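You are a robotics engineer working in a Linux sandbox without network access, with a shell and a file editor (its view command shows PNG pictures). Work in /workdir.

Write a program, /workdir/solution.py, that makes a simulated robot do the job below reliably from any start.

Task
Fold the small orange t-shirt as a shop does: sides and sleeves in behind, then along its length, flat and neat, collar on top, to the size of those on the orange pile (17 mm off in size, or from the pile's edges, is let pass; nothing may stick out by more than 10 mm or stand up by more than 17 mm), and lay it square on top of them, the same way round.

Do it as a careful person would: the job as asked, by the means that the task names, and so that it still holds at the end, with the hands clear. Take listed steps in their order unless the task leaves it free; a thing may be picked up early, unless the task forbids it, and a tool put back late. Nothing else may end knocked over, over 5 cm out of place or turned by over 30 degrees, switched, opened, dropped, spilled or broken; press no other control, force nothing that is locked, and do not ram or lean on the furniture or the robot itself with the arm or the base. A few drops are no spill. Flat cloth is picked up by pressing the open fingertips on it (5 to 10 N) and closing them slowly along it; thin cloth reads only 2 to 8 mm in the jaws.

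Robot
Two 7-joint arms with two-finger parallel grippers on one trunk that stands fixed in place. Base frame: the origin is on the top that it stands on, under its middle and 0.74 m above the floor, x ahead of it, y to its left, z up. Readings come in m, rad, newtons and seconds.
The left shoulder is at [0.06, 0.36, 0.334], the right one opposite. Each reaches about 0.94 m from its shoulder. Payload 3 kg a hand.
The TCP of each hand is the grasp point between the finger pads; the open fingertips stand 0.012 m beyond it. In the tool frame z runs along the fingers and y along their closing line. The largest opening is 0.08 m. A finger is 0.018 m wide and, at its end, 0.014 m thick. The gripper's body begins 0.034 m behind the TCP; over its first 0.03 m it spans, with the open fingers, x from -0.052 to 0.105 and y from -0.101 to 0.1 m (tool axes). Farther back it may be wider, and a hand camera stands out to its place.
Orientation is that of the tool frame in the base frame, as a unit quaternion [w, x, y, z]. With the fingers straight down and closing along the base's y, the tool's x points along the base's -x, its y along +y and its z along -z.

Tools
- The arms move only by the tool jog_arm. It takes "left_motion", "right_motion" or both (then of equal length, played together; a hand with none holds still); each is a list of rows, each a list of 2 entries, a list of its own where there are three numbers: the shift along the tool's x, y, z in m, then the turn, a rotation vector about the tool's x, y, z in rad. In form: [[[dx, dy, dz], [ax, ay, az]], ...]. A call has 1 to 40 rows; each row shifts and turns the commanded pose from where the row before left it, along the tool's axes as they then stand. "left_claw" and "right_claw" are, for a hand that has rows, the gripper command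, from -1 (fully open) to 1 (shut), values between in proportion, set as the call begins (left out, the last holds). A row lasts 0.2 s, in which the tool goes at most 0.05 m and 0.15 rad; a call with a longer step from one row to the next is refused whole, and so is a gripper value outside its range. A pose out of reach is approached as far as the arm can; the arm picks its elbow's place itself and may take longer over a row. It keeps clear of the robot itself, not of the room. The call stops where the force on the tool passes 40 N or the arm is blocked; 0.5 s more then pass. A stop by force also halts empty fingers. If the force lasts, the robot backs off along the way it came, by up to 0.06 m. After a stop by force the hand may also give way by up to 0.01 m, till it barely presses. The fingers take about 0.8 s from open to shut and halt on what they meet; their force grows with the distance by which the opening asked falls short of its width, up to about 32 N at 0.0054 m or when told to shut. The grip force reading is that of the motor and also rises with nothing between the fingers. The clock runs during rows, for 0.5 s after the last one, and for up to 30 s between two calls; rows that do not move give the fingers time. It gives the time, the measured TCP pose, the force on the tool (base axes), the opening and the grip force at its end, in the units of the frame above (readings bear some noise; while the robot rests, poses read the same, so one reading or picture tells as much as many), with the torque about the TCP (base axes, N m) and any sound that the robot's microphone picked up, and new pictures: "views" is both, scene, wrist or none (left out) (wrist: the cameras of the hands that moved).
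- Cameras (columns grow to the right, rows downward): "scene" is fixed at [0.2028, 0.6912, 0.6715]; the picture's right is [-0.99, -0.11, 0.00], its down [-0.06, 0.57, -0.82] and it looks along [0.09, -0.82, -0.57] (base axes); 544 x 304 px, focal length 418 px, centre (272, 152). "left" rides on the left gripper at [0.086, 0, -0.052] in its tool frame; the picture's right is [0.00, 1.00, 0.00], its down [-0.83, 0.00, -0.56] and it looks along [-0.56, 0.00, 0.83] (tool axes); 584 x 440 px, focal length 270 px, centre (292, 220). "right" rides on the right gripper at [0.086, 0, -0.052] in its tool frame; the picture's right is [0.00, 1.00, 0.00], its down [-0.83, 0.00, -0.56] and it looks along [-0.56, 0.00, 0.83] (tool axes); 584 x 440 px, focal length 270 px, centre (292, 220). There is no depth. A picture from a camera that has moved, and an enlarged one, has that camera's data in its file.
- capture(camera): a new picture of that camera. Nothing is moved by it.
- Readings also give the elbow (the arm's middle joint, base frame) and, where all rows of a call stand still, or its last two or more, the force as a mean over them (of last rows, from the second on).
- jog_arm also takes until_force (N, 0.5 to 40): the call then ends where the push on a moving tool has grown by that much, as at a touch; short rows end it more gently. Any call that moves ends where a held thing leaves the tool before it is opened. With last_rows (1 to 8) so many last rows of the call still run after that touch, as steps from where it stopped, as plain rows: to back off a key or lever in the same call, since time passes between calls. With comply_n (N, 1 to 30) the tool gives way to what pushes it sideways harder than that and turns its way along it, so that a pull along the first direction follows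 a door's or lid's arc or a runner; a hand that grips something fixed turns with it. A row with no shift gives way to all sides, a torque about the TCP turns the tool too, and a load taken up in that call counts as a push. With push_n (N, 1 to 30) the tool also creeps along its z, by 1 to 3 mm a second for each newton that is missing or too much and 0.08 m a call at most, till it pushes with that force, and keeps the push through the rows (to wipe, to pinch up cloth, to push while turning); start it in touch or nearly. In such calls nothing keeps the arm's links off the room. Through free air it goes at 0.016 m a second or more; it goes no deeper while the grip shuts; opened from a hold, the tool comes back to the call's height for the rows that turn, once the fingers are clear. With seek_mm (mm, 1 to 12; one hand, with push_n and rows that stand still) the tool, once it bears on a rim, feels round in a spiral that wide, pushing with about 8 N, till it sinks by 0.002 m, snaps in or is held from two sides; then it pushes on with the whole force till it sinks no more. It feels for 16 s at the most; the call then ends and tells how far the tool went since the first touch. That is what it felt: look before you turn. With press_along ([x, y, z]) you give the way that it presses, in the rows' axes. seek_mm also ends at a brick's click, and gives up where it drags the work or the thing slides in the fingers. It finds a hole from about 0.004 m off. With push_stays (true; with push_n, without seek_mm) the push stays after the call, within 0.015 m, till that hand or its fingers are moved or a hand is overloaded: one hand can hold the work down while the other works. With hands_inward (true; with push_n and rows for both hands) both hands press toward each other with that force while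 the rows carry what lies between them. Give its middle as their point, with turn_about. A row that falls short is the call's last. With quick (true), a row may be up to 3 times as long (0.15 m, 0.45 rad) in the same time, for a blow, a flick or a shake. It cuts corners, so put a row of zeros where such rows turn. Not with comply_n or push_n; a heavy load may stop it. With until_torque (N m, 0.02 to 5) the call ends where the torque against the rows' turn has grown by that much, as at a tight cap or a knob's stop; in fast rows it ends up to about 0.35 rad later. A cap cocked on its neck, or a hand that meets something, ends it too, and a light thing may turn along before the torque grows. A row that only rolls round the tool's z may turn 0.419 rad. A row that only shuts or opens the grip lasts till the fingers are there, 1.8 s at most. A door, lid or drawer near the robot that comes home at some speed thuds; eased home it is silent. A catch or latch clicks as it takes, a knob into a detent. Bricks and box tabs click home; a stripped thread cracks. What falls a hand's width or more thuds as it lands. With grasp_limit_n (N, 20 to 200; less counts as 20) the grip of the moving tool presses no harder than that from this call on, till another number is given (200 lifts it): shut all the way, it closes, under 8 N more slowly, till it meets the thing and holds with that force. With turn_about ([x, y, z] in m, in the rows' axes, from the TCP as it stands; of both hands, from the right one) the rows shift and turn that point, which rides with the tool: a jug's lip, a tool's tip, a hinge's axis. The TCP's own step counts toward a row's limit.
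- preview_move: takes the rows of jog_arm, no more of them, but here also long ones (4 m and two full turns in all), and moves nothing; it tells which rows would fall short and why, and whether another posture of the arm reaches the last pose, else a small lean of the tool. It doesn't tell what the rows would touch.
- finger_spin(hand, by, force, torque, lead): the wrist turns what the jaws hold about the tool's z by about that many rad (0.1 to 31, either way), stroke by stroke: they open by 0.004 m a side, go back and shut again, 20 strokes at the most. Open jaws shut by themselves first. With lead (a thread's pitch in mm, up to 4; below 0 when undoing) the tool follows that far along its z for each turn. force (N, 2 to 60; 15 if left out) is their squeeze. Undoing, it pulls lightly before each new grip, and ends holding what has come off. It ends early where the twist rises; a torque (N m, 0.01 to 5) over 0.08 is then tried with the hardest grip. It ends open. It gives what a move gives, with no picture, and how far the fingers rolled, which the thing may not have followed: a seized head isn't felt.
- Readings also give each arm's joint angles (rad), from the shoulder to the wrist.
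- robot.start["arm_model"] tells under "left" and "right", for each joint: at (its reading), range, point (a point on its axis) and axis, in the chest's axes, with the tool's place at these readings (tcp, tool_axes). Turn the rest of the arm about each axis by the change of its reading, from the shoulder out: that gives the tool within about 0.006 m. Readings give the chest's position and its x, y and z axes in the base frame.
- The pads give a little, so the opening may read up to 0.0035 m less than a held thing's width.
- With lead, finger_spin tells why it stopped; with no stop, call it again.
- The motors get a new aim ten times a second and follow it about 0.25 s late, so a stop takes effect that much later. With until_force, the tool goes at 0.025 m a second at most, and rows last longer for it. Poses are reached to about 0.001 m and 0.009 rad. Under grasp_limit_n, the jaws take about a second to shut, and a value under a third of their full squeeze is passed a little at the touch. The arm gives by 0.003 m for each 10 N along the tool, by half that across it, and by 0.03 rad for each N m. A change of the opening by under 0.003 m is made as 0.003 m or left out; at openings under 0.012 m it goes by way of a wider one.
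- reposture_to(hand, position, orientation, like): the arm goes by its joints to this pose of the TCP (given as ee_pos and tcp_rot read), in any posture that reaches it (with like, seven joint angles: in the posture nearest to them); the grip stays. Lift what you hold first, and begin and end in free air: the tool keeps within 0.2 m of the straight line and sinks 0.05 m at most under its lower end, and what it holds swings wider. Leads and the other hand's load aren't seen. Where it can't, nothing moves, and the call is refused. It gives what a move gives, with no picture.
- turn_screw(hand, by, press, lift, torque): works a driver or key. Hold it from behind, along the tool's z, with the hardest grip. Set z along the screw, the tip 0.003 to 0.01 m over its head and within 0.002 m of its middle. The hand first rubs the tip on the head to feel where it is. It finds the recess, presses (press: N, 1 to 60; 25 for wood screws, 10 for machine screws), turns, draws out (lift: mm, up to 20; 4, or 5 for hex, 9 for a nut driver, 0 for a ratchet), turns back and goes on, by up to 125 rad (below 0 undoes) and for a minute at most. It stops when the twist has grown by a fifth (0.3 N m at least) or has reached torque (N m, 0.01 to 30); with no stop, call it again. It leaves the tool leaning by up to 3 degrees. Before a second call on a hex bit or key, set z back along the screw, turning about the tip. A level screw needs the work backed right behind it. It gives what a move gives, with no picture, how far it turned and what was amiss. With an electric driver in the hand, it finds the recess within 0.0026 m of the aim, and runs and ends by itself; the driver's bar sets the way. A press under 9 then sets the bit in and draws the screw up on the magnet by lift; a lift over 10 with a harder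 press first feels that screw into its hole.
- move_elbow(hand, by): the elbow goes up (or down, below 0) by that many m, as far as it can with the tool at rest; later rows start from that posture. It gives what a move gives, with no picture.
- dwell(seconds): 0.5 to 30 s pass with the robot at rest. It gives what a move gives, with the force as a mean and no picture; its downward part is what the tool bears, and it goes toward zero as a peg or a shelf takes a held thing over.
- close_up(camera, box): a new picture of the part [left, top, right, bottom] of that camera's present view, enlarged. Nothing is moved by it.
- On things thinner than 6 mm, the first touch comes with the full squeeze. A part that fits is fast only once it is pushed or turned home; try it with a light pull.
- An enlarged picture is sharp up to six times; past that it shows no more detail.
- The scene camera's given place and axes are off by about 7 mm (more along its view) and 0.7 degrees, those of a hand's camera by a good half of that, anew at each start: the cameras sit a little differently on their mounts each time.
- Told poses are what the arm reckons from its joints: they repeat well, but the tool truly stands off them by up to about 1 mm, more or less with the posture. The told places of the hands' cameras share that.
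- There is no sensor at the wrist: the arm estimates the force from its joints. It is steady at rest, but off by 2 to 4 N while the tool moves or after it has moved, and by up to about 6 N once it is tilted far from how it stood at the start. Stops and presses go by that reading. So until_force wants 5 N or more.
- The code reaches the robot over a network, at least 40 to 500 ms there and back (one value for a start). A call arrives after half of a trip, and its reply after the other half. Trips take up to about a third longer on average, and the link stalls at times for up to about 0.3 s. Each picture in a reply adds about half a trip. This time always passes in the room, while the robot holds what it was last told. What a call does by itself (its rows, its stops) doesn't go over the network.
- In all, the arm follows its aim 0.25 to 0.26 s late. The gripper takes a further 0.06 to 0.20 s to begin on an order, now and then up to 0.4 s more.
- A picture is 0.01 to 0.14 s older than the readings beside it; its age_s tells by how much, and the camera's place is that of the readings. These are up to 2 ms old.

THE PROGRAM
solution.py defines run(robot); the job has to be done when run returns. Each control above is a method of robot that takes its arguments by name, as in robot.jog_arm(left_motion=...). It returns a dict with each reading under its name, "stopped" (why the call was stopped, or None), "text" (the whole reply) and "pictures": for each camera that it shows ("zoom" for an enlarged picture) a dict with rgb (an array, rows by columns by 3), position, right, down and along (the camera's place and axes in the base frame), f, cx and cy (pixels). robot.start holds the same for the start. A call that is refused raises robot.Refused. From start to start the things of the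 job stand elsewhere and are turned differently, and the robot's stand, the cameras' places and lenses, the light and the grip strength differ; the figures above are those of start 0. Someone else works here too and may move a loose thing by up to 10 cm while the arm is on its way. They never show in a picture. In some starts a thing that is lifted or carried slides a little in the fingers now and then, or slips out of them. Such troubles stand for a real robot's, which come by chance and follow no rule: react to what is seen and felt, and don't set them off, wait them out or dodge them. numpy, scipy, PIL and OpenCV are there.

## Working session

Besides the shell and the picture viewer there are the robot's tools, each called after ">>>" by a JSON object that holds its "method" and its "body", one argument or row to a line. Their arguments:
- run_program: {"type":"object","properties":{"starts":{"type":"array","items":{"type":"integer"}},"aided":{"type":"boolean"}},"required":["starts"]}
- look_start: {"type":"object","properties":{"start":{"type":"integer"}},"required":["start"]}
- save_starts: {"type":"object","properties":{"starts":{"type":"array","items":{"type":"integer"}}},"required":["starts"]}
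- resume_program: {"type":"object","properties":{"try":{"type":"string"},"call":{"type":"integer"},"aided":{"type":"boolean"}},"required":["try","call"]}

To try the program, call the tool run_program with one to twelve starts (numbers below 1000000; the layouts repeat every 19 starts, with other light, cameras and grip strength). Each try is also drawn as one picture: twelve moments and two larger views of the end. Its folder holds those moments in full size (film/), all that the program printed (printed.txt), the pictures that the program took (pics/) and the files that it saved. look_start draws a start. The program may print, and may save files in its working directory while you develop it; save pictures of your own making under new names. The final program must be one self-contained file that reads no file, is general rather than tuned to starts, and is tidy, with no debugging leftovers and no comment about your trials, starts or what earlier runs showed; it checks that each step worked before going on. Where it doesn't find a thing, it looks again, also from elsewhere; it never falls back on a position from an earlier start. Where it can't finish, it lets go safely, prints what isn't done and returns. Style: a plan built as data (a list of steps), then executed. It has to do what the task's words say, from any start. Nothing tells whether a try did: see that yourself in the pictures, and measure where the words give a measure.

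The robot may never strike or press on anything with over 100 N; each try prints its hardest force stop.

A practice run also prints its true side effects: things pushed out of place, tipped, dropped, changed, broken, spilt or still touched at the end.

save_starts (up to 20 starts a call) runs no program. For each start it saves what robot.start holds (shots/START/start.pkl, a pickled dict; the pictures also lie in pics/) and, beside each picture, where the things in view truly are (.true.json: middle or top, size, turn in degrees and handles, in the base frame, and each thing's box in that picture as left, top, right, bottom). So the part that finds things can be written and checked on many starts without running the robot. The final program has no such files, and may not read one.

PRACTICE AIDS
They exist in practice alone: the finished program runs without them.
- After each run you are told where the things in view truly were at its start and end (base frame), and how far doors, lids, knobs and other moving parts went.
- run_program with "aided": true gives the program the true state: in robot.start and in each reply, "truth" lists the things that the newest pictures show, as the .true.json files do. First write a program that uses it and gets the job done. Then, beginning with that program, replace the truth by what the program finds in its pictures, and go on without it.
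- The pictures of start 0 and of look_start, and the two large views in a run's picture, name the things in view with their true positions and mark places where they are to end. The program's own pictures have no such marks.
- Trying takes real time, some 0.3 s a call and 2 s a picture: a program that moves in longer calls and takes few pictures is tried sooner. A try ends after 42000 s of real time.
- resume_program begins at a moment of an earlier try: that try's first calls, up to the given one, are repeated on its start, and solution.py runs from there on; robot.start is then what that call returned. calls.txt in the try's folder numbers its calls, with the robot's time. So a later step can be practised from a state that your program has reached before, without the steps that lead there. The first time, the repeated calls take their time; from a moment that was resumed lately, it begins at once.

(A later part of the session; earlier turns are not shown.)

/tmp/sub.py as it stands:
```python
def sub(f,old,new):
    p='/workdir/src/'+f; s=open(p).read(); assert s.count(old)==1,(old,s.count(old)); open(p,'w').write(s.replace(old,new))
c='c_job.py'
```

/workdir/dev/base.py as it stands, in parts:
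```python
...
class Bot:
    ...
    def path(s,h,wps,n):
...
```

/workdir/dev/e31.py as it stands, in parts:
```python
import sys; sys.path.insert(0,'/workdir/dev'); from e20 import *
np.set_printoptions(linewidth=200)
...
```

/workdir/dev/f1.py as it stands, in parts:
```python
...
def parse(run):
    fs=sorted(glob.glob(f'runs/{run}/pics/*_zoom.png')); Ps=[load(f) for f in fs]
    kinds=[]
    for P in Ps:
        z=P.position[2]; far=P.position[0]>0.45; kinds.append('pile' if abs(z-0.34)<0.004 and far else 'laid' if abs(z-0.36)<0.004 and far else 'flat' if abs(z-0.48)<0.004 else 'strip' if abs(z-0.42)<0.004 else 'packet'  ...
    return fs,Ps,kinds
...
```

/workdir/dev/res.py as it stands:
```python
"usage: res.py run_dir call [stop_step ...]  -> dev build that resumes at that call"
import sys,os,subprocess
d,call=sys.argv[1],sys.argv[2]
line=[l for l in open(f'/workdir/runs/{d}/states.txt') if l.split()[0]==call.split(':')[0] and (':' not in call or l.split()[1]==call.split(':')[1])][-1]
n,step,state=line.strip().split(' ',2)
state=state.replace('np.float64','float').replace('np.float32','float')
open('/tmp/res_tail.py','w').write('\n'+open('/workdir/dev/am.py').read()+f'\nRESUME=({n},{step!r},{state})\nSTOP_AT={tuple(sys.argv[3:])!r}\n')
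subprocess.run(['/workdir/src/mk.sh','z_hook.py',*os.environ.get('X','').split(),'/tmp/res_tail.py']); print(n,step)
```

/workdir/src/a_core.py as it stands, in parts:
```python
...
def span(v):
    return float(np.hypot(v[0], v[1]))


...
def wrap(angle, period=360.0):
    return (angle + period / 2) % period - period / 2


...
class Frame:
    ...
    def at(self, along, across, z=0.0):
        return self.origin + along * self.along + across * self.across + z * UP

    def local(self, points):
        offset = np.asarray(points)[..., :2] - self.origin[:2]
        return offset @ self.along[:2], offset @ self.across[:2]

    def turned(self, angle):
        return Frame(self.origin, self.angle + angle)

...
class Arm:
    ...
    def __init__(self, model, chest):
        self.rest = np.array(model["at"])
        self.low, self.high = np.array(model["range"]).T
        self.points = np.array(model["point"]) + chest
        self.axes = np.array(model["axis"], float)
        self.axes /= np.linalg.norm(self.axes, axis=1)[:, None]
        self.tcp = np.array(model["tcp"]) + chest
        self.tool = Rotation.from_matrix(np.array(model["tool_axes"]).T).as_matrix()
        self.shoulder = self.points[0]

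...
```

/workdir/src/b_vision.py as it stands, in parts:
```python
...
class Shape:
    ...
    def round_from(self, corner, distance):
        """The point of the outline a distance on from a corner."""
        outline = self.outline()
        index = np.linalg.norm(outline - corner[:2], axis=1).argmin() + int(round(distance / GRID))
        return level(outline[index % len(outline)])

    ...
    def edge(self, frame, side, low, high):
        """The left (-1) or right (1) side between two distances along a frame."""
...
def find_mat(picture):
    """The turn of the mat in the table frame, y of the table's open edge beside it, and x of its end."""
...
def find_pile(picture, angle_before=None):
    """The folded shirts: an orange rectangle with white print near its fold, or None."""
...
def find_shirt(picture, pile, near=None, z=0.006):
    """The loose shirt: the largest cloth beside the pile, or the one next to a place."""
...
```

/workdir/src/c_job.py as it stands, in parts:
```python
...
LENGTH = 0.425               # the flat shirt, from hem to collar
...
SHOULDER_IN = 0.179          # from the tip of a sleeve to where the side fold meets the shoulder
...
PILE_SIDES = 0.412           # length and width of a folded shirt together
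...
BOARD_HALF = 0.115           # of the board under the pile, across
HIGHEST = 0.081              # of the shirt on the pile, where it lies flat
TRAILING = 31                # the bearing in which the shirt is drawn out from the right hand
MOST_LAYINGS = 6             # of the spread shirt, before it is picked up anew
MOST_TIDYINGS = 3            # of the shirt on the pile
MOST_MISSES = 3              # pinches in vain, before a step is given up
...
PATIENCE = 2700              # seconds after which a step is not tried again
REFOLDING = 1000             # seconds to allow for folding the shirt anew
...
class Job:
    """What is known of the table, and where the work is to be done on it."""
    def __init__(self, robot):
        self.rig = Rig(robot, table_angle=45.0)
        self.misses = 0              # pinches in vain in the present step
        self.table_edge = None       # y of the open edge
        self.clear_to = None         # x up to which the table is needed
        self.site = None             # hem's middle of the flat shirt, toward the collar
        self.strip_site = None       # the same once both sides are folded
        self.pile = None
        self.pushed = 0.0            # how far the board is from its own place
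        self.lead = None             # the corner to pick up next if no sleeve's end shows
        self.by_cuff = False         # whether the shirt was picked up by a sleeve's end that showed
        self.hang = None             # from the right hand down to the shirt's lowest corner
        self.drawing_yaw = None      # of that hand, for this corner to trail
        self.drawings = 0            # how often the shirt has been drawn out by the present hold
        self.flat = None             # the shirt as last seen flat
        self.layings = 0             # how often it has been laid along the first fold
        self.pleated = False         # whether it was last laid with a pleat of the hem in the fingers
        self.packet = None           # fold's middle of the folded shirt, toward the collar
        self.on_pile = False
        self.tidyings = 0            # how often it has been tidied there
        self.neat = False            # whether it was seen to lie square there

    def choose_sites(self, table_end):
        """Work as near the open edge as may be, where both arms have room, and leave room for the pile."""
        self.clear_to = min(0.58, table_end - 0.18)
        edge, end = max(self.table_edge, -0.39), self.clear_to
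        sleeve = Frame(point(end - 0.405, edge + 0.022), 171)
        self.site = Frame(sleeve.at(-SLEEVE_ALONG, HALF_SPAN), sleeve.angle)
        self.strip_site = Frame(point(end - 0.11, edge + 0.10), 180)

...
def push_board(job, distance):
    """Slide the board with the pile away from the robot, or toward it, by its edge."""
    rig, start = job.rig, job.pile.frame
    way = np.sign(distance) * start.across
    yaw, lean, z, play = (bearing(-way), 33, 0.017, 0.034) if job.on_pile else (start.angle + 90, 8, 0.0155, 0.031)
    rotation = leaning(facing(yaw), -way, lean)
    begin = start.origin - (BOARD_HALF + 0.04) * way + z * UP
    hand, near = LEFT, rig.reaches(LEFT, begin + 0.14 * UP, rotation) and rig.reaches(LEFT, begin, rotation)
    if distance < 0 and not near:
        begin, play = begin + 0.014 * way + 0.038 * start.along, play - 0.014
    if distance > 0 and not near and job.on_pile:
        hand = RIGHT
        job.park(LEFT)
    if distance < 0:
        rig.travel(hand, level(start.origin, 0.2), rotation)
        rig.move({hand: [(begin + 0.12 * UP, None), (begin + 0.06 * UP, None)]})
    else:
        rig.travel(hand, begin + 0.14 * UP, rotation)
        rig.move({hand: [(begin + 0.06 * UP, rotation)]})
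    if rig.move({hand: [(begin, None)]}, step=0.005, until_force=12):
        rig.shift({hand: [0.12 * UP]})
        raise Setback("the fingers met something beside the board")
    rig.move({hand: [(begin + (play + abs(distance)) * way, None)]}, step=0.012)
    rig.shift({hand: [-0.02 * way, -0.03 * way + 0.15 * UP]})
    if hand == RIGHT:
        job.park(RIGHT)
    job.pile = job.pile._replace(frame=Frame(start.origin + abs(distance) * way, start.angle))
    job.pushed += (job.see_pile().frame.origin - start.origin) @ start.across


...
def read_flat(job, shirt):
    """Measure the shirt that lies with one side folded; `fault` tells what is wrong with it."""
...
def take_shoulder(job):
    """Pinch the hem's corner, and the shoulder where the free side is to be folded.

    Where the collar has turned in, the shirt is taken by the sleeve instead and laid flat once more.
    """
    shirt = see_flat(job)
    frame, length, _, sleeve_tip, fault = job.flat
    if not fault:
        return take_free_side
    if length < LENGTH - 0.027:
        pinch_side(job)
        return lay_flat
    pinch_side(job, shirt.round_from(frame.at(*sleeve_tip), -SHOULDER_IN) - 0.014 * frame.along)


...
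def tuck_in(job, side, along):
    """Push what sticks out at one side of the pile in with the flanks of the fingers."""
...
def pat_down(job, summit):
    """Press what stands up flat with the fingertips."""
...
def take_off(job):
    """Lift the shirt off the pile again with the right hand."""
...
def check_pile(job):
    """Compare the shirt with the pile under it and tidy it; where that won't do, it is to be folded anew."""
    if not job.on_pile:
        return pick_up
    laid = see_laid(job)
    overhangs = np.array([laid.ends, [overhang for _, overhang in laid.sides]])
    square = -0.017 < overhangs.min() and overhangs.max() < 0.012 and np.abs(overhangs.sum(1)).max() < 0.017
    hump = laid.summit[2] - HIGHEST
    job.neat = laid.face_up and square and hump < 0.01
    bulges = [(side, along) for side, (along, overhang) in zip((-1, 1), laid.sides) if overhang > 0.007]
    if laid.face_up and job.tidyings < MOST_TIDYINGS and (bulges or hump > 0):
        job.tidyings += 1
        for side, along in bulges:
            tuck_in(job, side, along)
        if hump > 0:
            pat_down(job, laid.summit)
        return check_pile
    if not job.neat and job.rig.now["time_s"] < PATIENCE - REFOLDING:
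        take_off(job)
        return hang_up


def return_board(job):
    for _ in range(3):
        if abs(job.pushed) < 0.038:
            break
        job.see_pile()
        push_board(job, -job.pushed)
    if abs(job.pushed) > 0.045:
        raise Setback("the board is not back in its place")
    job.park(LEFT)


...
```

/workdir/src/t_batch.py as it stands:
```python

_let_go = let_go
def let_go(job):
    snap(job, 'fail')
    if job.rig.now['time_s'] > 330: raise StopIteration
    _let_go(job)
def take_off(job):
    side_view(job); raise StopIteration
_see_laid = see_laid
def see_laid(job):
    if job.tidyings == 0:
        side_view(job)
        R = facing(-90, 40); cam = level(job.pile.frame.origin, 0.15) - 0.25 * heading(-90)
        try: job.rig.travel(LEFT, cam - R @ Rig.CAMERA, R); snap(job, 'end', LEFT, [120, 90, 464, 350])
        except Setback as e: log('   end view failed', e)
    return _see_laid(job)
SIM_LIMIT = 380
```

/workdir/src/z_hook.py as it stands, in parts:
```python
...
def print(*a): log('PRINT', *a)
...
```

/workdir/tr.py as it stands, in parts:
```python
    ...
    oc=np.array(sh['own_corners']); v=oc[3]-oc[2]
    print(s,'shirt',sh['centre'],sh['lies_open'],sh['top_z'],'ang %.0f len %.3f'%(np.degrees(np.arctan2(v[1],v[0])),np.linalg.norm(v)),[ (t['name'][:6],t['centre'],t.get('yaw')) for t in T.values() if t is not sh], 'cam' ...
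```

View /tmp/v.png

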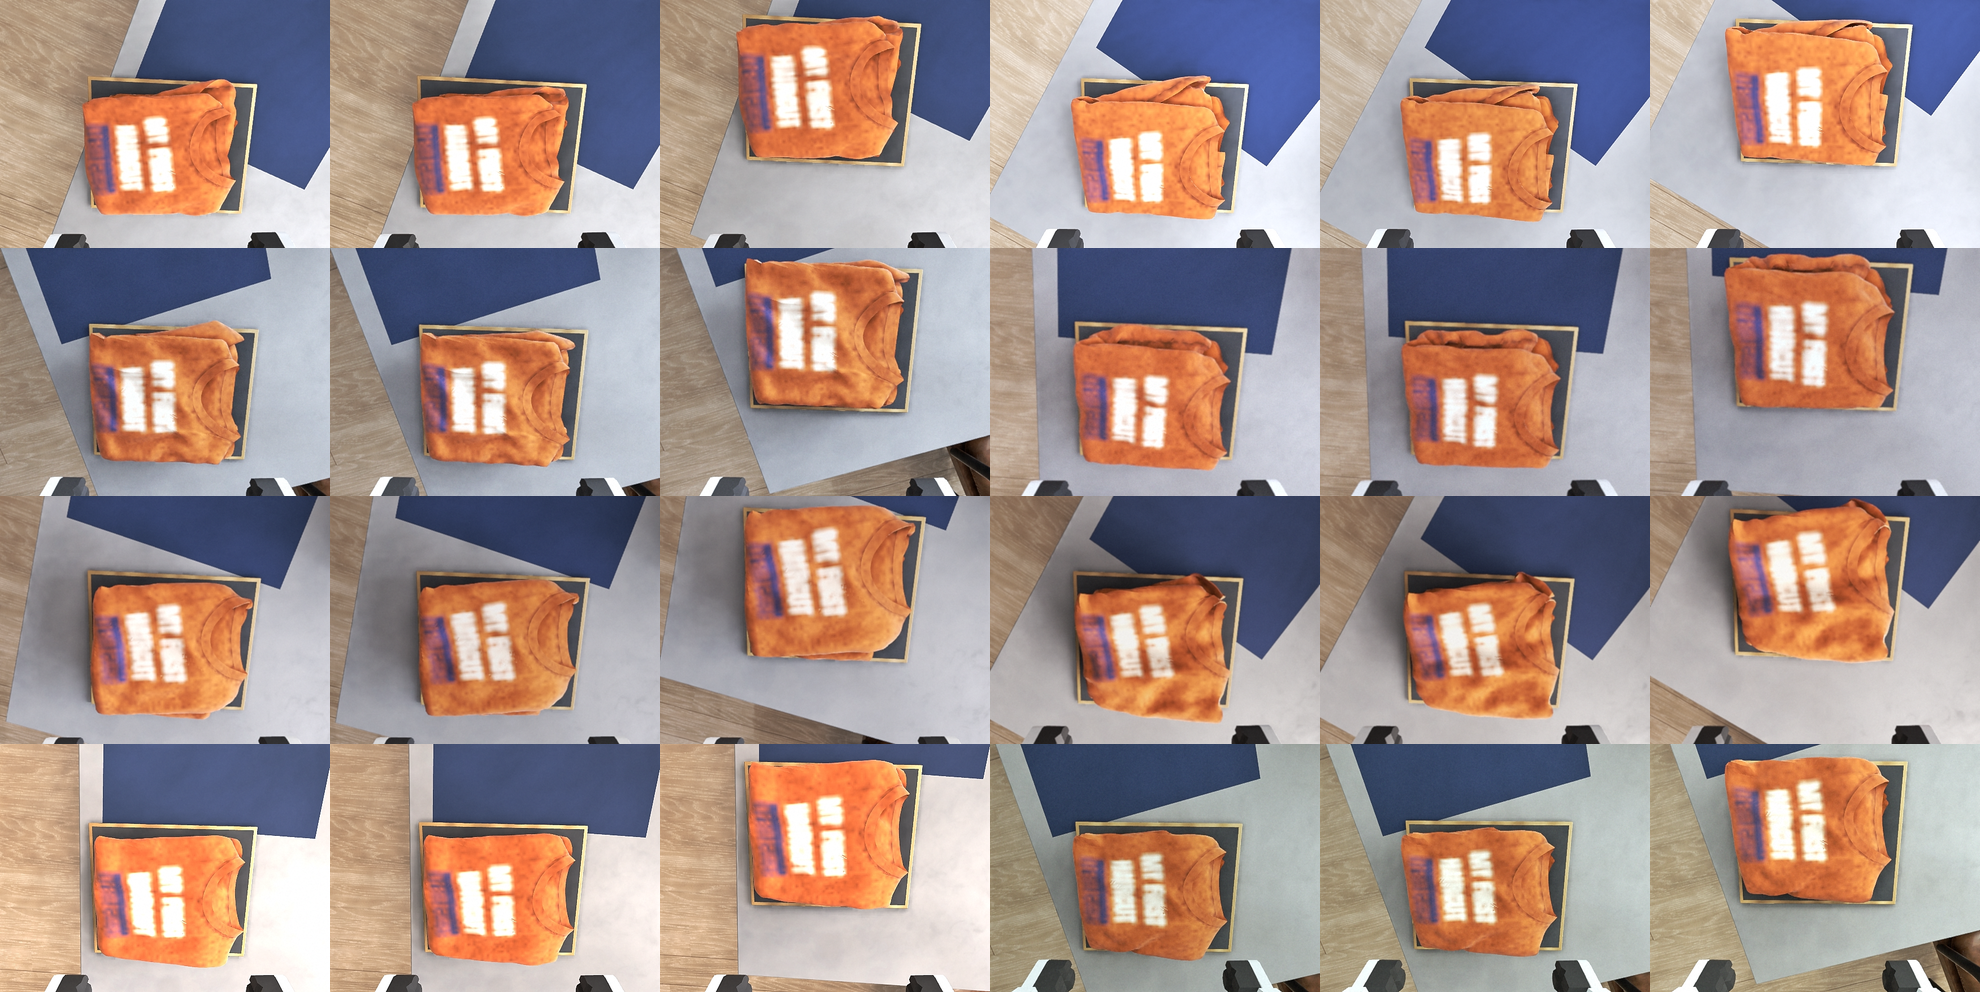

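```bash
cd /workdir && cp -r src /tmp/src_bak_13 && cat > dev/f4.py <<'E'
import sys; sys.path.insert(0,'/workdir/dev'); from f1 import *
for run in sys.argv[1:]:
    run=run.split('/')[-1]; fs,Ps,kinds=parse(run)
    job=Job.__new__(Job); _,job.table_edge,end=find_mat(Ps[0]); job.choose_sites(end); job.pleated=False; job.layings=0
    for i,k in enumerate(kinds):
        if k=='pile': job.pile=find_pile(Ps[i]); s=PILE_SIDES/(job.pile.length+job.pile.width); job.pile=job.pile._replace(length=s*job.pile.length,width=s*job.pile.width)
        if k=='flat':
            try:
                sh=find_shirt(Ps[i],job.pile,job.site.at(0.2,-0.06)); f=read_flat(job,sh); seam=sh.edge(f.frame,-1,0.05,0.18)
                sp=np.array(f.frame.local(sh.round_from(f.frame.at(*f.sleeve_tip),-SHOULDER_IN)))
                print(run[-3:],os.path.basename(fs[i])[:3],'len %.3f'%f.length,'hem',f.hem_corner,'sleeve',f.sleeve_tip,'d %.3f'%span(f.hem_corner-f.sleeve_tip),'shoulder',sp,'seam',np.array(seam[:2]),f.fault)
            except Setback as e: print(run,e)
E
python3 dev/f4.py runs/064_start*
```

```text
143 101 len 0.371 hem [ 0.014 -0.147] sleeve [ 0.338 -0.231] d 0.334 shoulder [ 0.377 -0.073] seam [-0.157  0.01 ] it lies face up, its length is off
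143 119 len 0.422 hem [ 0.021 -0.165] sleeve [ 0.301 -0.251] d 0.292 shoulder [ 0.398 -0.103] seam [-0.177  0.168] 
143 121 len 0.422 hem [ 0.021 -0.165] sleeve [ 0.302 -0.251] d 0.293 shoulder [ 0.399 -0.101] seam [-0.177  0.164] 
144 091 len 0.424 hem [ 0.005 -0.142] sleeve [ 0.319 -0.243] d 0.330 shoulder [ 0.409 -0.092] seam [-0.146 -0.041] it lies face up
144 110 len 0.435 hem [-0.004 -0.144] sleeve [ 0.306 -0.25 ] d 0.327 shoulder [ 0.407 -0.104] seam [-0.151 -0.043] 
145 108 len 0.397 hem [-0.001 -0.085] sleeve [ 0.267 -0.232] d 0.306 shoulder [ 0.372 -0.088] seam [-0.107 -0.162] it lies face up, its length is off, the fold is crooked, the fold is off its line, the sleeve is not spread
145 126 len 0.437 hem [-0.002 -0.119] sleeve [ 0.299 -0.245] d 0.326 shoulder [ 0.407 -0.105] seam [-0.125 -0.116] the fold is crooked
145 129 len 0.437 hem [-0.002 -0.119] sleeve [ 0.299 -0.244] d 0.326 shoulder [ 0.408 -0.103] seam [-0.125 -0.115] the fold is crooked
145 146 len 0.431 hem [-0.005 -0.152] sleeve [ 0.306 -0.251] d 0.326 shoulder [ 0.405 -0.103] seam [-0.159 -0.033] it lies face up
145 149 len 0.432 hem [-0.004 -0.152] sleeve [ 0.306 -0.251] d 0.326 shoulder [ 0.406 -0.103] seam [-0.159 -0.035] it lies face up
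145 166 len 0.429 hem [-0.001 -0.161] sleeve [ 0.304 -0.234] d 0.313 shoulder [ 0.41  -0.093] seam [-0.167  0.008] 
146 099 len 0.419 hem [ 0.013 -0.15 ] sleeve [ 0.341 -0.233] d 0.338 shoulder [ 0.41 -0.07] seam [-0.158  0.031] it lies face up, the fold is crooked
146 118 len 0.432 hem [ 0.009 -0.159] sleeve [ 0.307 -0.231] d 0.307 shoulder [ 0.409 -0.088] seam [-0.161  0.013] 
147 105 len 0.413 hem [ 0.   -0.08] sleeve [ 0.314 -0.237] d 0.351 shoulder [ 0.398 -0.079] seam [-0.085 -0.335] it lies face up, the fold is crooked, the fold is off its line
147 124 len 0.417 hem [ 0.002 -0.174] sleeve [ 0.284 -0.222] d 0.287 shoulder [ 0.406 -0.096] seam [-0.178  0.022] the sleeve is not spread
147 126 len 0.417 hem [ 0.002 -0.174] sleeve [ 0.281 -0.223] d 0.283 shoulder [ 0.404 -0.098] seam [-0.178  0.027] the sleeve is not spread
147 144 len 0.421 hem [ 0.009 -0.162] sleeve [ 0.296 -0.186] d 0.288 shoulder [ 0.409 -0.055] seam [-0.169  0.078] it lies face up, the sleeve is not spread
147 146 len 0.421 hem [ 0.009 -0.162] sleeve [ 0.297 -0.186] d 0.289 shoulder [ 0.409 -0.055] seam [-0.17   0.081] it lies face up, the sleeve is not spread
147 163 len 0.428 hem [ 0.046 -0.166] sleeve [ 0.324 -0.137] d 0.280 shoulder [ 0.436 -0.002] seam [-0.176  0.184] the fold is crooked, the hem's corner is tucked in, the sleeve is not spread
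147 165 len 0.429 hem [ 0.045 -0.166] sleeve [ 0.324 -0.138] d 0.280 shoulder [ 0.434 -0.003] seam [-0.176  0.181] the fold is crooked, the hem's corner is tucked in, the sleeve is not spread
147 183 len 0.392 hem [ 0.024 -0.157] sleeve [ 0.292 -0.142] d 0.269 shoulder [ 0.383 -0.004] seam [-0.163  0.15 ] its length is off, the sleeve is not spread
147 185 len 0.393 hem [ 0.024 -0.156] sleeve [ 0.292 -0.142] d 0.269 shoulder [ 0.383 -0.004] seam [-0.163  0.149] its length is off, the sleeve is not spread
147 202 len 0.383 hem [ 0.113 -0.128] sleeve [ 0.237 -0.195] d 0.141 shoulder [ 0.365 -0.071] seam [-0.036 -0.6  ] its length is off, the fold is crooked, the fold is off its line, the hem's corner is tucked in, the sleeve is not spread
147 566 len 0.400 hem [-0.019 -0.127] sleeve [ 0.279 -0.25 ] d 0.323 shoulder [ 0.374 -0.101] seam [-0.139 -0.048] it lies face up, its length is off, the fold is crooked
147 581 len 0.429 hem [ 0.001 -0.137] sleeve [ 0.297 -0.23 ] d 0.310 shoulder [ 0.404 -0.088] seam [-0.138 -0.017] 
148 102 len 0.414 hem [ 0.013 -0.138] sleeve [ 0.338 -0.244] d 0.342 shoulder [ 0.404 -0.079] seam [-0.143 -0.088] it lies face up
148 121 len 0.431 hem [ 0.012 -0.16 ] sleeve [ 0.298 -0.206] d 0.290 shoulder [ 0.413 -0.076] seam [-0.163  0.046] 
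149 103 len 0.424 hem [ 0.009 -0.163] sleeve [ 0.325 -0.25 ] d 0.328 shoulder [ 0.41  -0.097] seam [-0.164 -0.016] it lies face up
149 121 len 0.428 hem [ 0.    -0.154] sleeve [ 0.293 -0.243] d 0.306 shoulder [ 0.403 -0.105] seam [-0.16  -0.029] 
150 107 len 0.389 hem [ 0.004 -0.069] sleeve [ 0.244 -0.235] d 0.291 shoulder [ 0.356 -0.097] seam [-0.076 -0.308] it lies face up, its length is off, the fold is crooked, the fold is off its line, the sleeve is not spread
150 125 len 0.428 hem [-0.004 -0.147] sleeve [ 0.312 -0.248] d 0.331 shoulder [ 0.411 -0.103] seam [-0.157 -0.05 ] 
151 107 len 0.429 hem [ 0.012 -0.161] sleeve [ 0.341 -0.245] d 0.339 shoulder [ 0.417 -0.086] seam [-0.163  0.003] it lies face up
151 125 len 0.441 hem [ 0.001 -0.163] sleeve [ 0.315 -0.248] d 0.325 shoulder [ 0.416 -0.102] seam [-0.165 -0.006] 
152 110 len 0.433 hem [-0.006 -0.07 ] sleeve [ 0.282 -0.232] d 0.331 shoulder [ 0.397 -0.098] seam [-0.079 -0.245] it lies face up, the fold is crooked, the fold is off its line
152 128 len 0.435 hem [-0.005 -0.137] sleeve [ 0.309 -0.257] d 0.335 shoulder [ 0.41  -0.112] seam [-0.141 -0.117] the fold is crooked
152 130 len 0.435 hem [-0.005 -0.137] sleeve [ 0.309 -0.257] d 0.336 shoulder [ 0.41  -0.112] seam [-0.141 -0.118] the fold is crooked
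152 148 len 0.434 hem [-0.002 -0.155] sleeve [ 0.314 -0.25 ] d 0.330 shoulder [ 0.409 -0.102] seam [-0.159 -0.051] it lies face up
152 150 len 0.434 hem [-0.002 -0.155] sleeve [ 0.314 -0.251] d 0.331 shoulder [ 0.409 -0.102] seam [-0.16  -0.049] it lies face up
152 168 len 0.435 hem [ 0.002 -0.159] sleeve [ 0.312 -0.23 ] d 0.317 shoulder [ 0.416 -0.089] seam [-0.164  0.001] 
153 100 len 0.431 hem [-0.005 -0.104] sleeve [ 0.301 -0.246] d 0.337 shoulder [ 0.404 -0.102] seam [-0.107 -0.158] it lies face up, the fold is crooked, the fold is off its line
153 119 len 0.440 hem [ 0.007 -0.156] sleeve [ 0.327 -0.243] d 0.331 shoulder [ 0.419 -0.092] seam [-0.162  0.02 ] 
153 307 len 0.348 hem [ 0.028 -0.124] sleeve [ 0.201 -0.249] d 0.213 shoulder [ 0.309 -0.108] seam [-0.072 -0.89 ] it lies face up, its length is off, the fold is crooked, the hem's corner is tucked in, the sleeve is not spread
153 478 len 0.430 hem [ 0.003 -0.156] sleeve [ 0.323 -0.264] d 0.338 shoulder [ 0.411 -0.111] seam [-0.157 -0.049] it lies face up
153 494 len 0.438 hem [-0.    -0.151] sleeve [ 0.31 -0.24] d 0.323 shoulder [ 0.411 -0.095] seam [-0.157  0.004] 
154 090 len 0.429 hem [ 0.014 -0.155] sleeve [ 0.32  -0.243] d 0.319 shoulder [ 0.414 -0.092] seam [-0.15  -0.005] it lies face up
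154 109 len 0.435 hem [ 0.006 -0.155] sleeve [ 0.322 -0.236] d 0.326 shoulder [ 0.414 -0.084] seam [-0.162  0.019] 
```

```bash
cd /workdir && python3 - <<'E'
exec(open('/tmp/sub.py').read())
sub(c,"""    Where the collar has turned in, the shirt is taken by the sleeve instead and laid flat once more.""",
"""    Where the collar or the sleeve has turned under, the shirt is taken by the sleeve's tip and laid flat once more.""")
sub(c,"frame, length, _, sleeve_tip, fault = job.flat","frame, length, hem_corner, sleeve_tip, fault = job.flat")
sub(c,"    if length < LENGTH - 0.027:\n","    if length < LENGTH - 0.027 or hem_corner[1] - sleeve_tip[1] < 0.055:\n")
sub(c,"""    rig, start = job.rig, job.pile.frame
    way = np.sign""","""    rig, start = job.rig, job.pile.frame
    job.track = start.angle if job.track is None else job.track
    start = start.turned(np.clip(wrap(job.track - start.angle), -4, 4))
    way = np.sign""")
sub(c,"""        self.pushed = 0.0            # how far the board is from its own place
""","""        self.pushed = 0.0            # how far the board is from its own place
        self.track = None            # the pile's angle there, which all pushes keep to
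""")
sub(c,"MOST_TIDYINGS = 3 ","MOST_TIDYINGS = 6 ")
sub(c,"HIGHEST = 0.081 ","COME_OPEN = 0.0135           # an overhang on the pile that is more than a bulge\nHIGHEST = 0.081 ")
old=open('/workdir/src/c_job.py').read()
a=old.index("    hump = laid.summit[2] - HIGHEST\n"); b=old.index("def return_board")
new='''    hump = laid.summit[2] - HIGHEST
    may_refold = job.rig.now["time_s"] < PATIENCE - REFOLDING
    spoilt = not laid.face_up or may_refold and overhangs[1].max() > COME_OPEN
    job.neat = square and hump < 0.0065 and not spoilt
    bulges = [(side, along) for side, (along, overhang) in zip((-1, 1), laid.sides)
              if overhang > 0.007 + 0.0008 * job.tidyings]
    stands_up = hump > 0.0008 * job.tidyings
    if (bulges or stands_up) and job.tidyings < MOST_TIDYINGS and not spoilt:
        job.tidyings += 1
        for side, along in bulges:
            tuck_in(job, side, along)
        if stands_up:
            pat_down(job, laid.summit)
        return check_pile
    if may_refold and not job.neat:
        print("The shirt does not lie neatly on the pile and is folded anew.")
        take_off(job)
        return hang_up


'''
open('/workdir/src/c_job.py','w').write(old[:a]+new+old[b:])
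E
python3 dev/f2.py runs/064_start153 && X="t_batch.py" python3 dev/res.py 064_start153 104:fold_hem_up turn_packet
```

```text
064_start153 [['104', 'fold_hem_up'], ['515', 'check_pile']] {'left': array([0.002, 0.005, 0.003]), 'right': array([ 0.004, -0.001,  0.002])}
104 fold_hem_up
```

>>> {"method": "resume_program", "body": {
  "try": "064_start153",
  "call": 104,
  "aided": true
}}

```text
start 153: the program ran to its end; ended at 255 s after 15 calls; force stops 0; side effects: kt board was pushed out of place; picture: runs/065_start153/film.png
truly, at the start (base frame, m): small orange t-shirt middle [0.265, 0.038, 0.022], its own corners (two of the hem, then the upper outer ends) [[0.316, 0.015, 0.003], [0.258, 0.037, 0.002], [0.291, 0.103, 0.001], [0.207, -0.071, 0.002]], the middle of its top edge [0.209, 0.049, 0.002], 22% lying open; folded orange t-shirt middle [0.531, 0.274, 0.037], turned 51.0 degrees; folded orange t-shirt middle [0.517, 0.276, 0.016], turned 49.0 degrees; shirt board middle [0.524, 0.274, 0.003], turned 50.0 degrees
truly, at the end (base frame, m): small orange t-shirt middle [0.348, 0.007, 0.012], its own corners (two of the hem, then the upper outer ends) [[0.254, -0.075, 0.002], [0.281, -0.082, 0.002], [0.31, 0.017, 0.016], [0.4, -0.014, 0.011]], the middle of its top edge [0.281, -0.065, 0.002], 28% lying open
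```

```bash
cd /workdir; cut -c1-250 runs/065_start153/log.txt; cut -c1-260 runs/065_start153/poses.txt; for r in runs/062_*; do grep " fold_hem_up " $r/poses.txt | sed -n 9,10p | cut -c1-250 | sed "s/^/${r:14} /"; done
```

```text
STEP fold_hem_up call 104 t=224 real 1103
   pic 01_fold_hem_up open 0.52 top 0.030 corners [[ 0.477 -0.218  0.007] [ 0.466 -0.245  0.018] [ 0.142 -0.199  0.023] [ 0.177 -0.281  0.014] [ 0.059 -0.228  0.002]]
   strip [ 0.484 -0.23   0.   ] 180.0 [0.431 0.178]
   pinch {'l': (array([ 0.472, -0.162,  0.002]), -90, 'z0.0181'), 'r': (array([ 0.472, -0.298,  0.002]), 90, 'z0.0174')}
   touch 113 ('l', array([ 0.471, -0.162,  0.017]), 0.0029, [0.3, 0.0, 5.8]) ('r', array([ 0.471, -0.298,  0.015]), 0.0029, [2.5, 0.4, 4.0]) gap 0.136
STEP turn_packet call 119 t=255 real 1203
STOPPED
END real 1203
105 fold_hem_up reposture_to L [ 0.452 -0.232  0.146] [0.09 0.08 0.38 2.65 0.31 0.19 0.96] w 0.0801 F [-0.3 -0.3 -1. ] R [ 0.03  -0.601  0.3  ] [-0.12 -0.45  0.    2.62  0.    0.98 -0.55] w 0.0801 F [-1.1  0.7  0.1]
106 fold_hem_up reposture_to L [ 0.27  -0.31   0.339] [0.8  0.18 0.04 1.78 0.01 1.59 0.05] w 0.0801 F [ 0.   0.  -1.9] R [ 0.03 -0.6   0.3 ] [-0.12 -0.45  0.    2.62  0.    0.98 -0.55] w 0.0801 F [0.6 1.2 1.2]
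107 fold_hem_up close_up L [ 0.27  -0.31   0.339] [0.8  0.18 0.04 1.78 0.01 1.59 0.05] w 0.0801 F [ 0.   0.  -1.9] R [ 0.03 -0.6   0.3 ] [-0.12 -0.45  0.    2.62  0.    0.98 -0.55] w 0.0801 F [0.6 1.2 1.2]
108 fold_hem_up reposture_to L [ 0.473 -0.121  0.13 ] [ 0.3  -0.06 -0.01  2.76  0.2   0.5  -0.67] w 0.0801 F [ 0.6 -0.2  0.3] R [ 0.03 -0.6   0.3 ] [-0.12 -0.45  0.    2.62  0.    0.98 -0.55] w 0.0801 F [0.7 1.1 1.2]
109 fold_hem_up reposture_to L [ 0.472 -0.121  0.13 ] [ 0.3  -0.06 -0.01  2.76  0.19  0.5  -0.67] w 0.0801 F [ 0.2 -0.1  0.3] R [ 0.473 -0.34   0.13 ] [ 0.72  0.71  0.    1.53 -0.01  1.01 -1.63] w 0.0801 F [0.6 0.3 1. ]
110 fold_hem_up jog_arm L [ 0.472 -0.163  0.072] [ 0.32  0.21  0.03  2.64  0.26  0.35 -0.68] w 0.0479 F [-0.2 -1.   0.4] R [ 0.472 -0.298  0.073] [ 0.64  0.81  0.12  1.53  0.14  0.92 -1.71] w 0.0479 F [1.  2.2 0.8]
111 fold_hem_up jog_arm L [ 0.472 -0.161  0.021] [ 0.28  0.38  0.08  2.6   0.31  0.22 -0.74] w 0.0479 F [ 0.7 -0.1  0.8] R [ 0.472 -0.299  0.02 ] [ 0.64  0.92  0.13  1.49  0.13  0.86 -1.72] w 0.0479 F [ 0.   1.2 -1.6]
112 fold_hem_up jog_arm L [ 0.471 -0.161  0.018] [ 0.28  0.39  0.08  2.6   0.31  0.21 -0.74] w 0.0479 F [ 0.5 -0.5  0. ] R [ 0.472 -0.299  0.017] [ 0.64  0.92  0.13  1.5   0.13  0.84 -1.72] w 0.0476 F [-0.5 -3.   6.6]
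113 fold_hem_up jog_arm L [ 0.471 -0.162  0.017] [ 0.28  0.39  0.09  2.6   0.31  0.2  -0.74] w 0.0029 F [0.3 0.  5.8] R [ 0.471 -0.298  0.015] [ 0.64  0.92  0.13  1.5   0.13  0.84 -1.71] w 0.0029 F [2.5 0.4 4. ]
114 fold_hem_up jog_arm L [ 0.166 -0.167  0.051] [ 0.89  0.28  0.07  2.69 -0.9   0.05  1.07] w 0.0029 F [ 0.  -0.1  0.1] R [ 0.167 -0.303  0.051] [ 0.44  0.24  0.31  2.69  0.73  0.32 -2.32] w 0.0027 F [0.3 1.4 1.5]
115 fold_hem_up jog_arm L [ 0.166 -0.167  0.051] [ 0.89  0.28  0.06  2.69 -0.9   0.05  1.07] w 0.0697 F [-0.5 -0.4  0.2] R [ 0.167 -0.302  0.05 ] [ 0.44  0.24  0.32  2.69  0.73  0.31 -2.32] w 0.07 F [1.7 0.6 1.6]
116 fold_hem_up jog_arm L [ 0.154 -0.166  0.059] [ 0.86  0.26  0.13  2.7  -0.83  0.08  1.04] w 0.0697 F [ 0.4  1.1 -0.1] R [ 0.155 -0.302  0.059] [ 0.43  0.19  0.33  2.74  0.75  0.32 -2.34] w 0.07 F [-0.3  1.6  0.6]
117 fold_hem_up jog_arm L [ 0.154 -0.167  0.119] [ 0.62  0.02  0.49  2.79 -0.24  0.21  0.57] w 0.0697 F [ 0.4  0.8 -0.9] R [ 0.154 -0.303  0.118] [ 0.43 -0.04  0.31  2.78  0.63  0.51 -2.2 ] w 0.07 F [ 0.9 -0.7 -0.5]
118 fold_hem_up jog_arm L [ 0.154 -0.125  0.179] [ 0.83 -0.33  0.43  2.9   0.18  0.42  0.32] w 0.0797 F [ 0.2 -0.5  0.1] R [ 0.154 -0.345  0.178] [ 0.35 -0.22  0.23  2.75  0.5   0.74 -2.18] w 0.0801 F [1.8 1.7 0.2]
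119 fold_hem_up reposture_to L [ 0.154 -0.125  0.179] [ 0.83 -0.33  0.43  2.9   0.17  0.42  0.33] w 0.0797 F [ 0.3 -0.5  0. ] R [ 0.03 -0.6   0.3 ] [-0.13 -0.45  0.01  2.62  0.    0.98 -0.55] w 0.0801 F [1.3 0.6 0.2]
126 123 fold_hem_up jog_arm L [ 0.465 -0.167  0.016] [ 0.28  0.4   0.1   2.59  0.28  0.2  -0.71] w 0.0049 F [ 0.9 -0.8  6.2] R [ 0.464 -0.302  0.017] [ 0.63  0.9   0.13  1.54  0.13  0.83 -1.7 ] w 0.0061 F [-1.1 -0.9  6.4]
126 124 fold_hem_up jog_arm L [ 0.164 -0.166  0.05 ] [ 0.99  0.28 -0.02  2.7  -0.83  0.02  1.02] w 0.0049 F [ 1.5 -1.6 -0.4] R [ 0.163 -0.301  0.05 ] [ 0.41  0.24  0.35  2.71  0.74  0.29 -2.31] w 0.0049 F [2.4 1.3 3. ]
127 115 fold_hem_up jog_arm L [ 0.468 -0.199  0.015] [ 0.4   0.44  0.02  2.49  0.39  0.26 -0.72] w 0.0044 F [ 0.6 -1.6  8.1] R [ 0.471 -0.333  0.016] [ 0.57  0.93  0.15  1.48  0.09  0.87 -1.76] w 0.0034 F [ 0.  -0.5  5.8]
127 116 fold_hem_up jog_arm L [ 0.161 -0.208  0.049] [ 1.02  0.33  0.    2.62 -0.48  0.08  0.74] w 0.0044 F [-0.1  0.5 -0.4] R [ 0.163 -0.344  0.049] [ 0.32  0.24  0.32  2.69  0.64  0.34 -2.37] w 0.0031 F [ 0.  -0.7 -1.6]
128 113 fold_hem_up jog_arm L [ 0.456 -0.176  0.017] [ 0.39  0.4   0.04  2.57  0.4   0.21 -0.73] w 0.0026 F [-2.7 -0.2  5.6] R [ 0.459 -0.311  0.015] [ 0.6   0.89  0.15  1.56  0.1   0.82 -1.75] w 0.0022 F [-0.4 -1.2  7.2]
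128 114 fold_hem_up jog_arm L [ 0.161 -0.187  0.05 ] [ 1.09  0.3  -0.06  2.67 -0.52  0.05  0.81] w 0.0026 F [-0.7 -0.8 -1. ] R [ 0.166 -0.322  0.051] [ 0.35  0.24  0.35  2.7   0.65  0.33 -2.33] w 0.0022 F [0.5 0.  1.2]
129 159 fold_hem_up jog_arm L [ 0.465 -0.169  0.015] [ 0.32  0.4   0.07  2.58  0.36  0.21 -0.77] w 0.0034 F [-1.2 -0.3  6.5] R [ 0.464 -0.303  0.018] [ 0.62  0.9   0.14  1.53  0.13  0.83 -1.72] w 0.0028 F [2.6 0.3 5.2]
129 160 fold_hem_up jog_arm L [ 0.166 -0.17   0.048] [ 1.04  0.29 -0.04  2.71 -0.66  0.03  0.88] w 0.0034 F [-1.7  0.6  0. ] R [ 0.166 -0.305  0.051] [ 0.4   0.24  0.35  2.7   0.7   0.31 -2.3 ] w 0.0028 F [ 2.  -0.5  0.8]
130 117 fold_hem_up jog_arm L [ 0.452 -0.198  0.018] [ 0.44  0.42  0.01  2.51  0.38  0.26 -0.71] w 0.0023 F [-1.8  0.6  5.4] R [ 0.452 -0.333  0.017] [ 0.56  0.87  0.15  1.59  0.11  0.8  -1.75] w 0.0053 F [0.1 0.1 5.4]
130 118 fold_hem_up jog_arm L [ 0.147 -0.2    0.05 ] [ 1.15  0.32 -0.07  2.64 -0.39  0.05  0.69] w 0.0023 F [-1.1  0.7  1.9] R [ 0.148 -0.338  0.05 ] [ 0.32  0.22  0.34  2.73  0.7   0.32 -2.4 ] w 0.0053 F [-0.6  0.6 -0.4]
131 119 fold_hem_up jog_arm L [ 0.468 -0.213  0.017] [ 0.35  0.45  0.06  2.46  0.25  0.28 -0.65] w 0.0025 F [-2.3  0.6  6.6] R [ 0.466 -0.347  0.016] [ 0.55  0.92  0.15  1.51  0.09  0.85 -1.75] w 0.0072 F [-0.9 -0.4  7.5]
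131 120 fold_hem_up jog_arm L [ 0.165 -0.212  0.05 ] [ 1.01  0.33  0.    2.61 -0.45  0.07  0.68] w 0.0025 F [-0.1 -0.1  0.1] R [ 0.164 -0.347  0.05 ] [ 0.28  0.25  0.35  2.69  0.64  0.33 -2.35] w 0.0072 F [-0.2  1.2  0.5]
132 119 fold_hem_up jog_arm L [ 0.435 -0.21   0.016] [ 0.41  0.43  0.07  2.5   0.31  0.25 -0.61] w 0.0032 F [0.6 1.4 4.3] R [ 0.437 -0.345  0.017] [ 0.54  0.84  0.15  1.65  0.11  0.79 -1.79] w 0.0032 F [-2.7 -0.4  7.5]
132 120 fold_hem_up jog_arm L [ 0.14  -0.217  0.049] [ 1.11  0.35 -0.02  2.57 -0.4   0.1   0.72] w 0.0032 F [-1.   1.7  0.4] R [ 0.143 -0.351  0.049] [ 0.31  0.22  0.31  2.74  0.68  0.33 -2.42] w 0.0032 F [-0.6 -0.8 -3.1]
133 125 fold_hem_up jog_arm L [ 0.461 -0.17   0.016] [ 0.33  0.4   0.07  2.59  0.38  0.2  -0.76] w 0.0042 F [-1.1 -1.7  5.1] R [ 0.462 -0.305  0.019] [ 0.61  0.89  0.15  1.55  0.11  0.82 -1.72] w 0.0029 F [ 2.1 -1.1  5.6]
133 126 fold_hem_up jog_arm L [ 0.164 -0.176  0.05 ] [ 1.05  0.29 -0.04  2.7  -0.62  0.04  0.87] w 0.0042 F [-1.3 -0.7  1.8] R [ 0.167 -0.312  0.052] [ 0.38  0.24  0.35  2.7   0.68  0.31 -2.32] w 0.0029 F [0.9 0.1 5.7]
135 108 fold_hem_up jog_arm L [ 0.465 -0.206  0.016] [ 0.43  0.44 -0.    2.48  0.37  0.28 -0.72] w 0.0029 F [-2.2  3.   5.2] R [ 0.466 -0.341  0.017] [ 0.56  0.92  0.15  1.5   0.1   0.86 -1.76] w 0.0046 F [-0.9 -1.3  6. ]
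135 109 fold_hem_up jog_arm L [ 0.16  -0.211  0.05 ] [ 1.06  0.33 -0.02  2.61 -0.44  0.08  0.7 ] w 0.0029 F [-1.1  0.5 -1.5] R [ 0.162 -0.346  0.047] [ 0.28  0.25  0.34  2.69  0.64  0.33 -2.37] w 0.0046 F [-0.4 -0.1 -1.8]
136 113 fold_hem_up jog_arm L [ 0.463 -0.201  0.016] [ 0.42  0.44  0.    2.49  0.39  0.26 -0.73] w 0.0038 F [ 0.6 -3.   5.8] R [ 0.465 -0.336  0.017] [ 0.56  0.91  0.15  1.51  0.1   0.85 -1.76] w 0.0028 F [-1.5 -1.   6.4]
136 114 fold_hem_up jog_arm L [ 0.162 -0.206  0.049] [ 1.05  0.33 -0.03  2.62 -0.48  0.07  0.74] w 0.0036 F [ 0.3 -2.7  0.3] R [ 0.162 -0.342  0.05 ] [ 0.32  0.24  0.32  2.69  0.64  0.33 -2.35] w 0.0028 F [-1.5  0.2  0.6]
138 110 fold_hem_up jog_arm L [ 0.465 -0.203  0.02 ] [ 0.34  0.43  0.06  2.49  0.26  0.27 -0.63] w 0.0025 F [ 2.9 -0.4  5.1] R [ 0.466 -0.338  0.017] [ 0.56  0.92  0.15  1.51  0.1   0.85 -1.76] w 0.0028 F [ 0.4 -1.6  5.7]
138 111 fold_hem_up jog_arm L [ 0.166 -0.21   0.051] [ 1.    0.33  0.01  2.62 -0.49  0.07  0.73] w 0.0024 F [0.4 1.5 1.3] R [ 0.167 -0.344  0.051] [ 0.3   0.24  0.33  2.68  0.61  0.34 -2.33] w 0.0026 F [-2.  -0.1 -1.2]
142 162 fold_hem_up jog_arm L [ 0.467 -0.205  0.015] [ 0.43  0.44 -0.    2.48  0.37  0.27 -0.73] w 0.007 F [1.4 0.5 5.8] R [ 0.468 -0.34   0.016] [ 0.56  0.93  0.16  1.49  0.09  0.86 -1.76] w 0.0027 F [ 0.3 -1.3  4.9]
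142 163 fold_hem_up jog_arm L [ 0.166 -0.208  0.049] [ 0.99  0.33  0.02  2.62 -0.51  0.08  0.74] w 0.0067 F [ 0.3  0.9 -0.7] R [ 0.166 -0.342  0.049] [ 0.3   0.25  0.34  2.68  0.63  0.33 -2.34] w 0.0027 F [1.3 0.  0.2]
```

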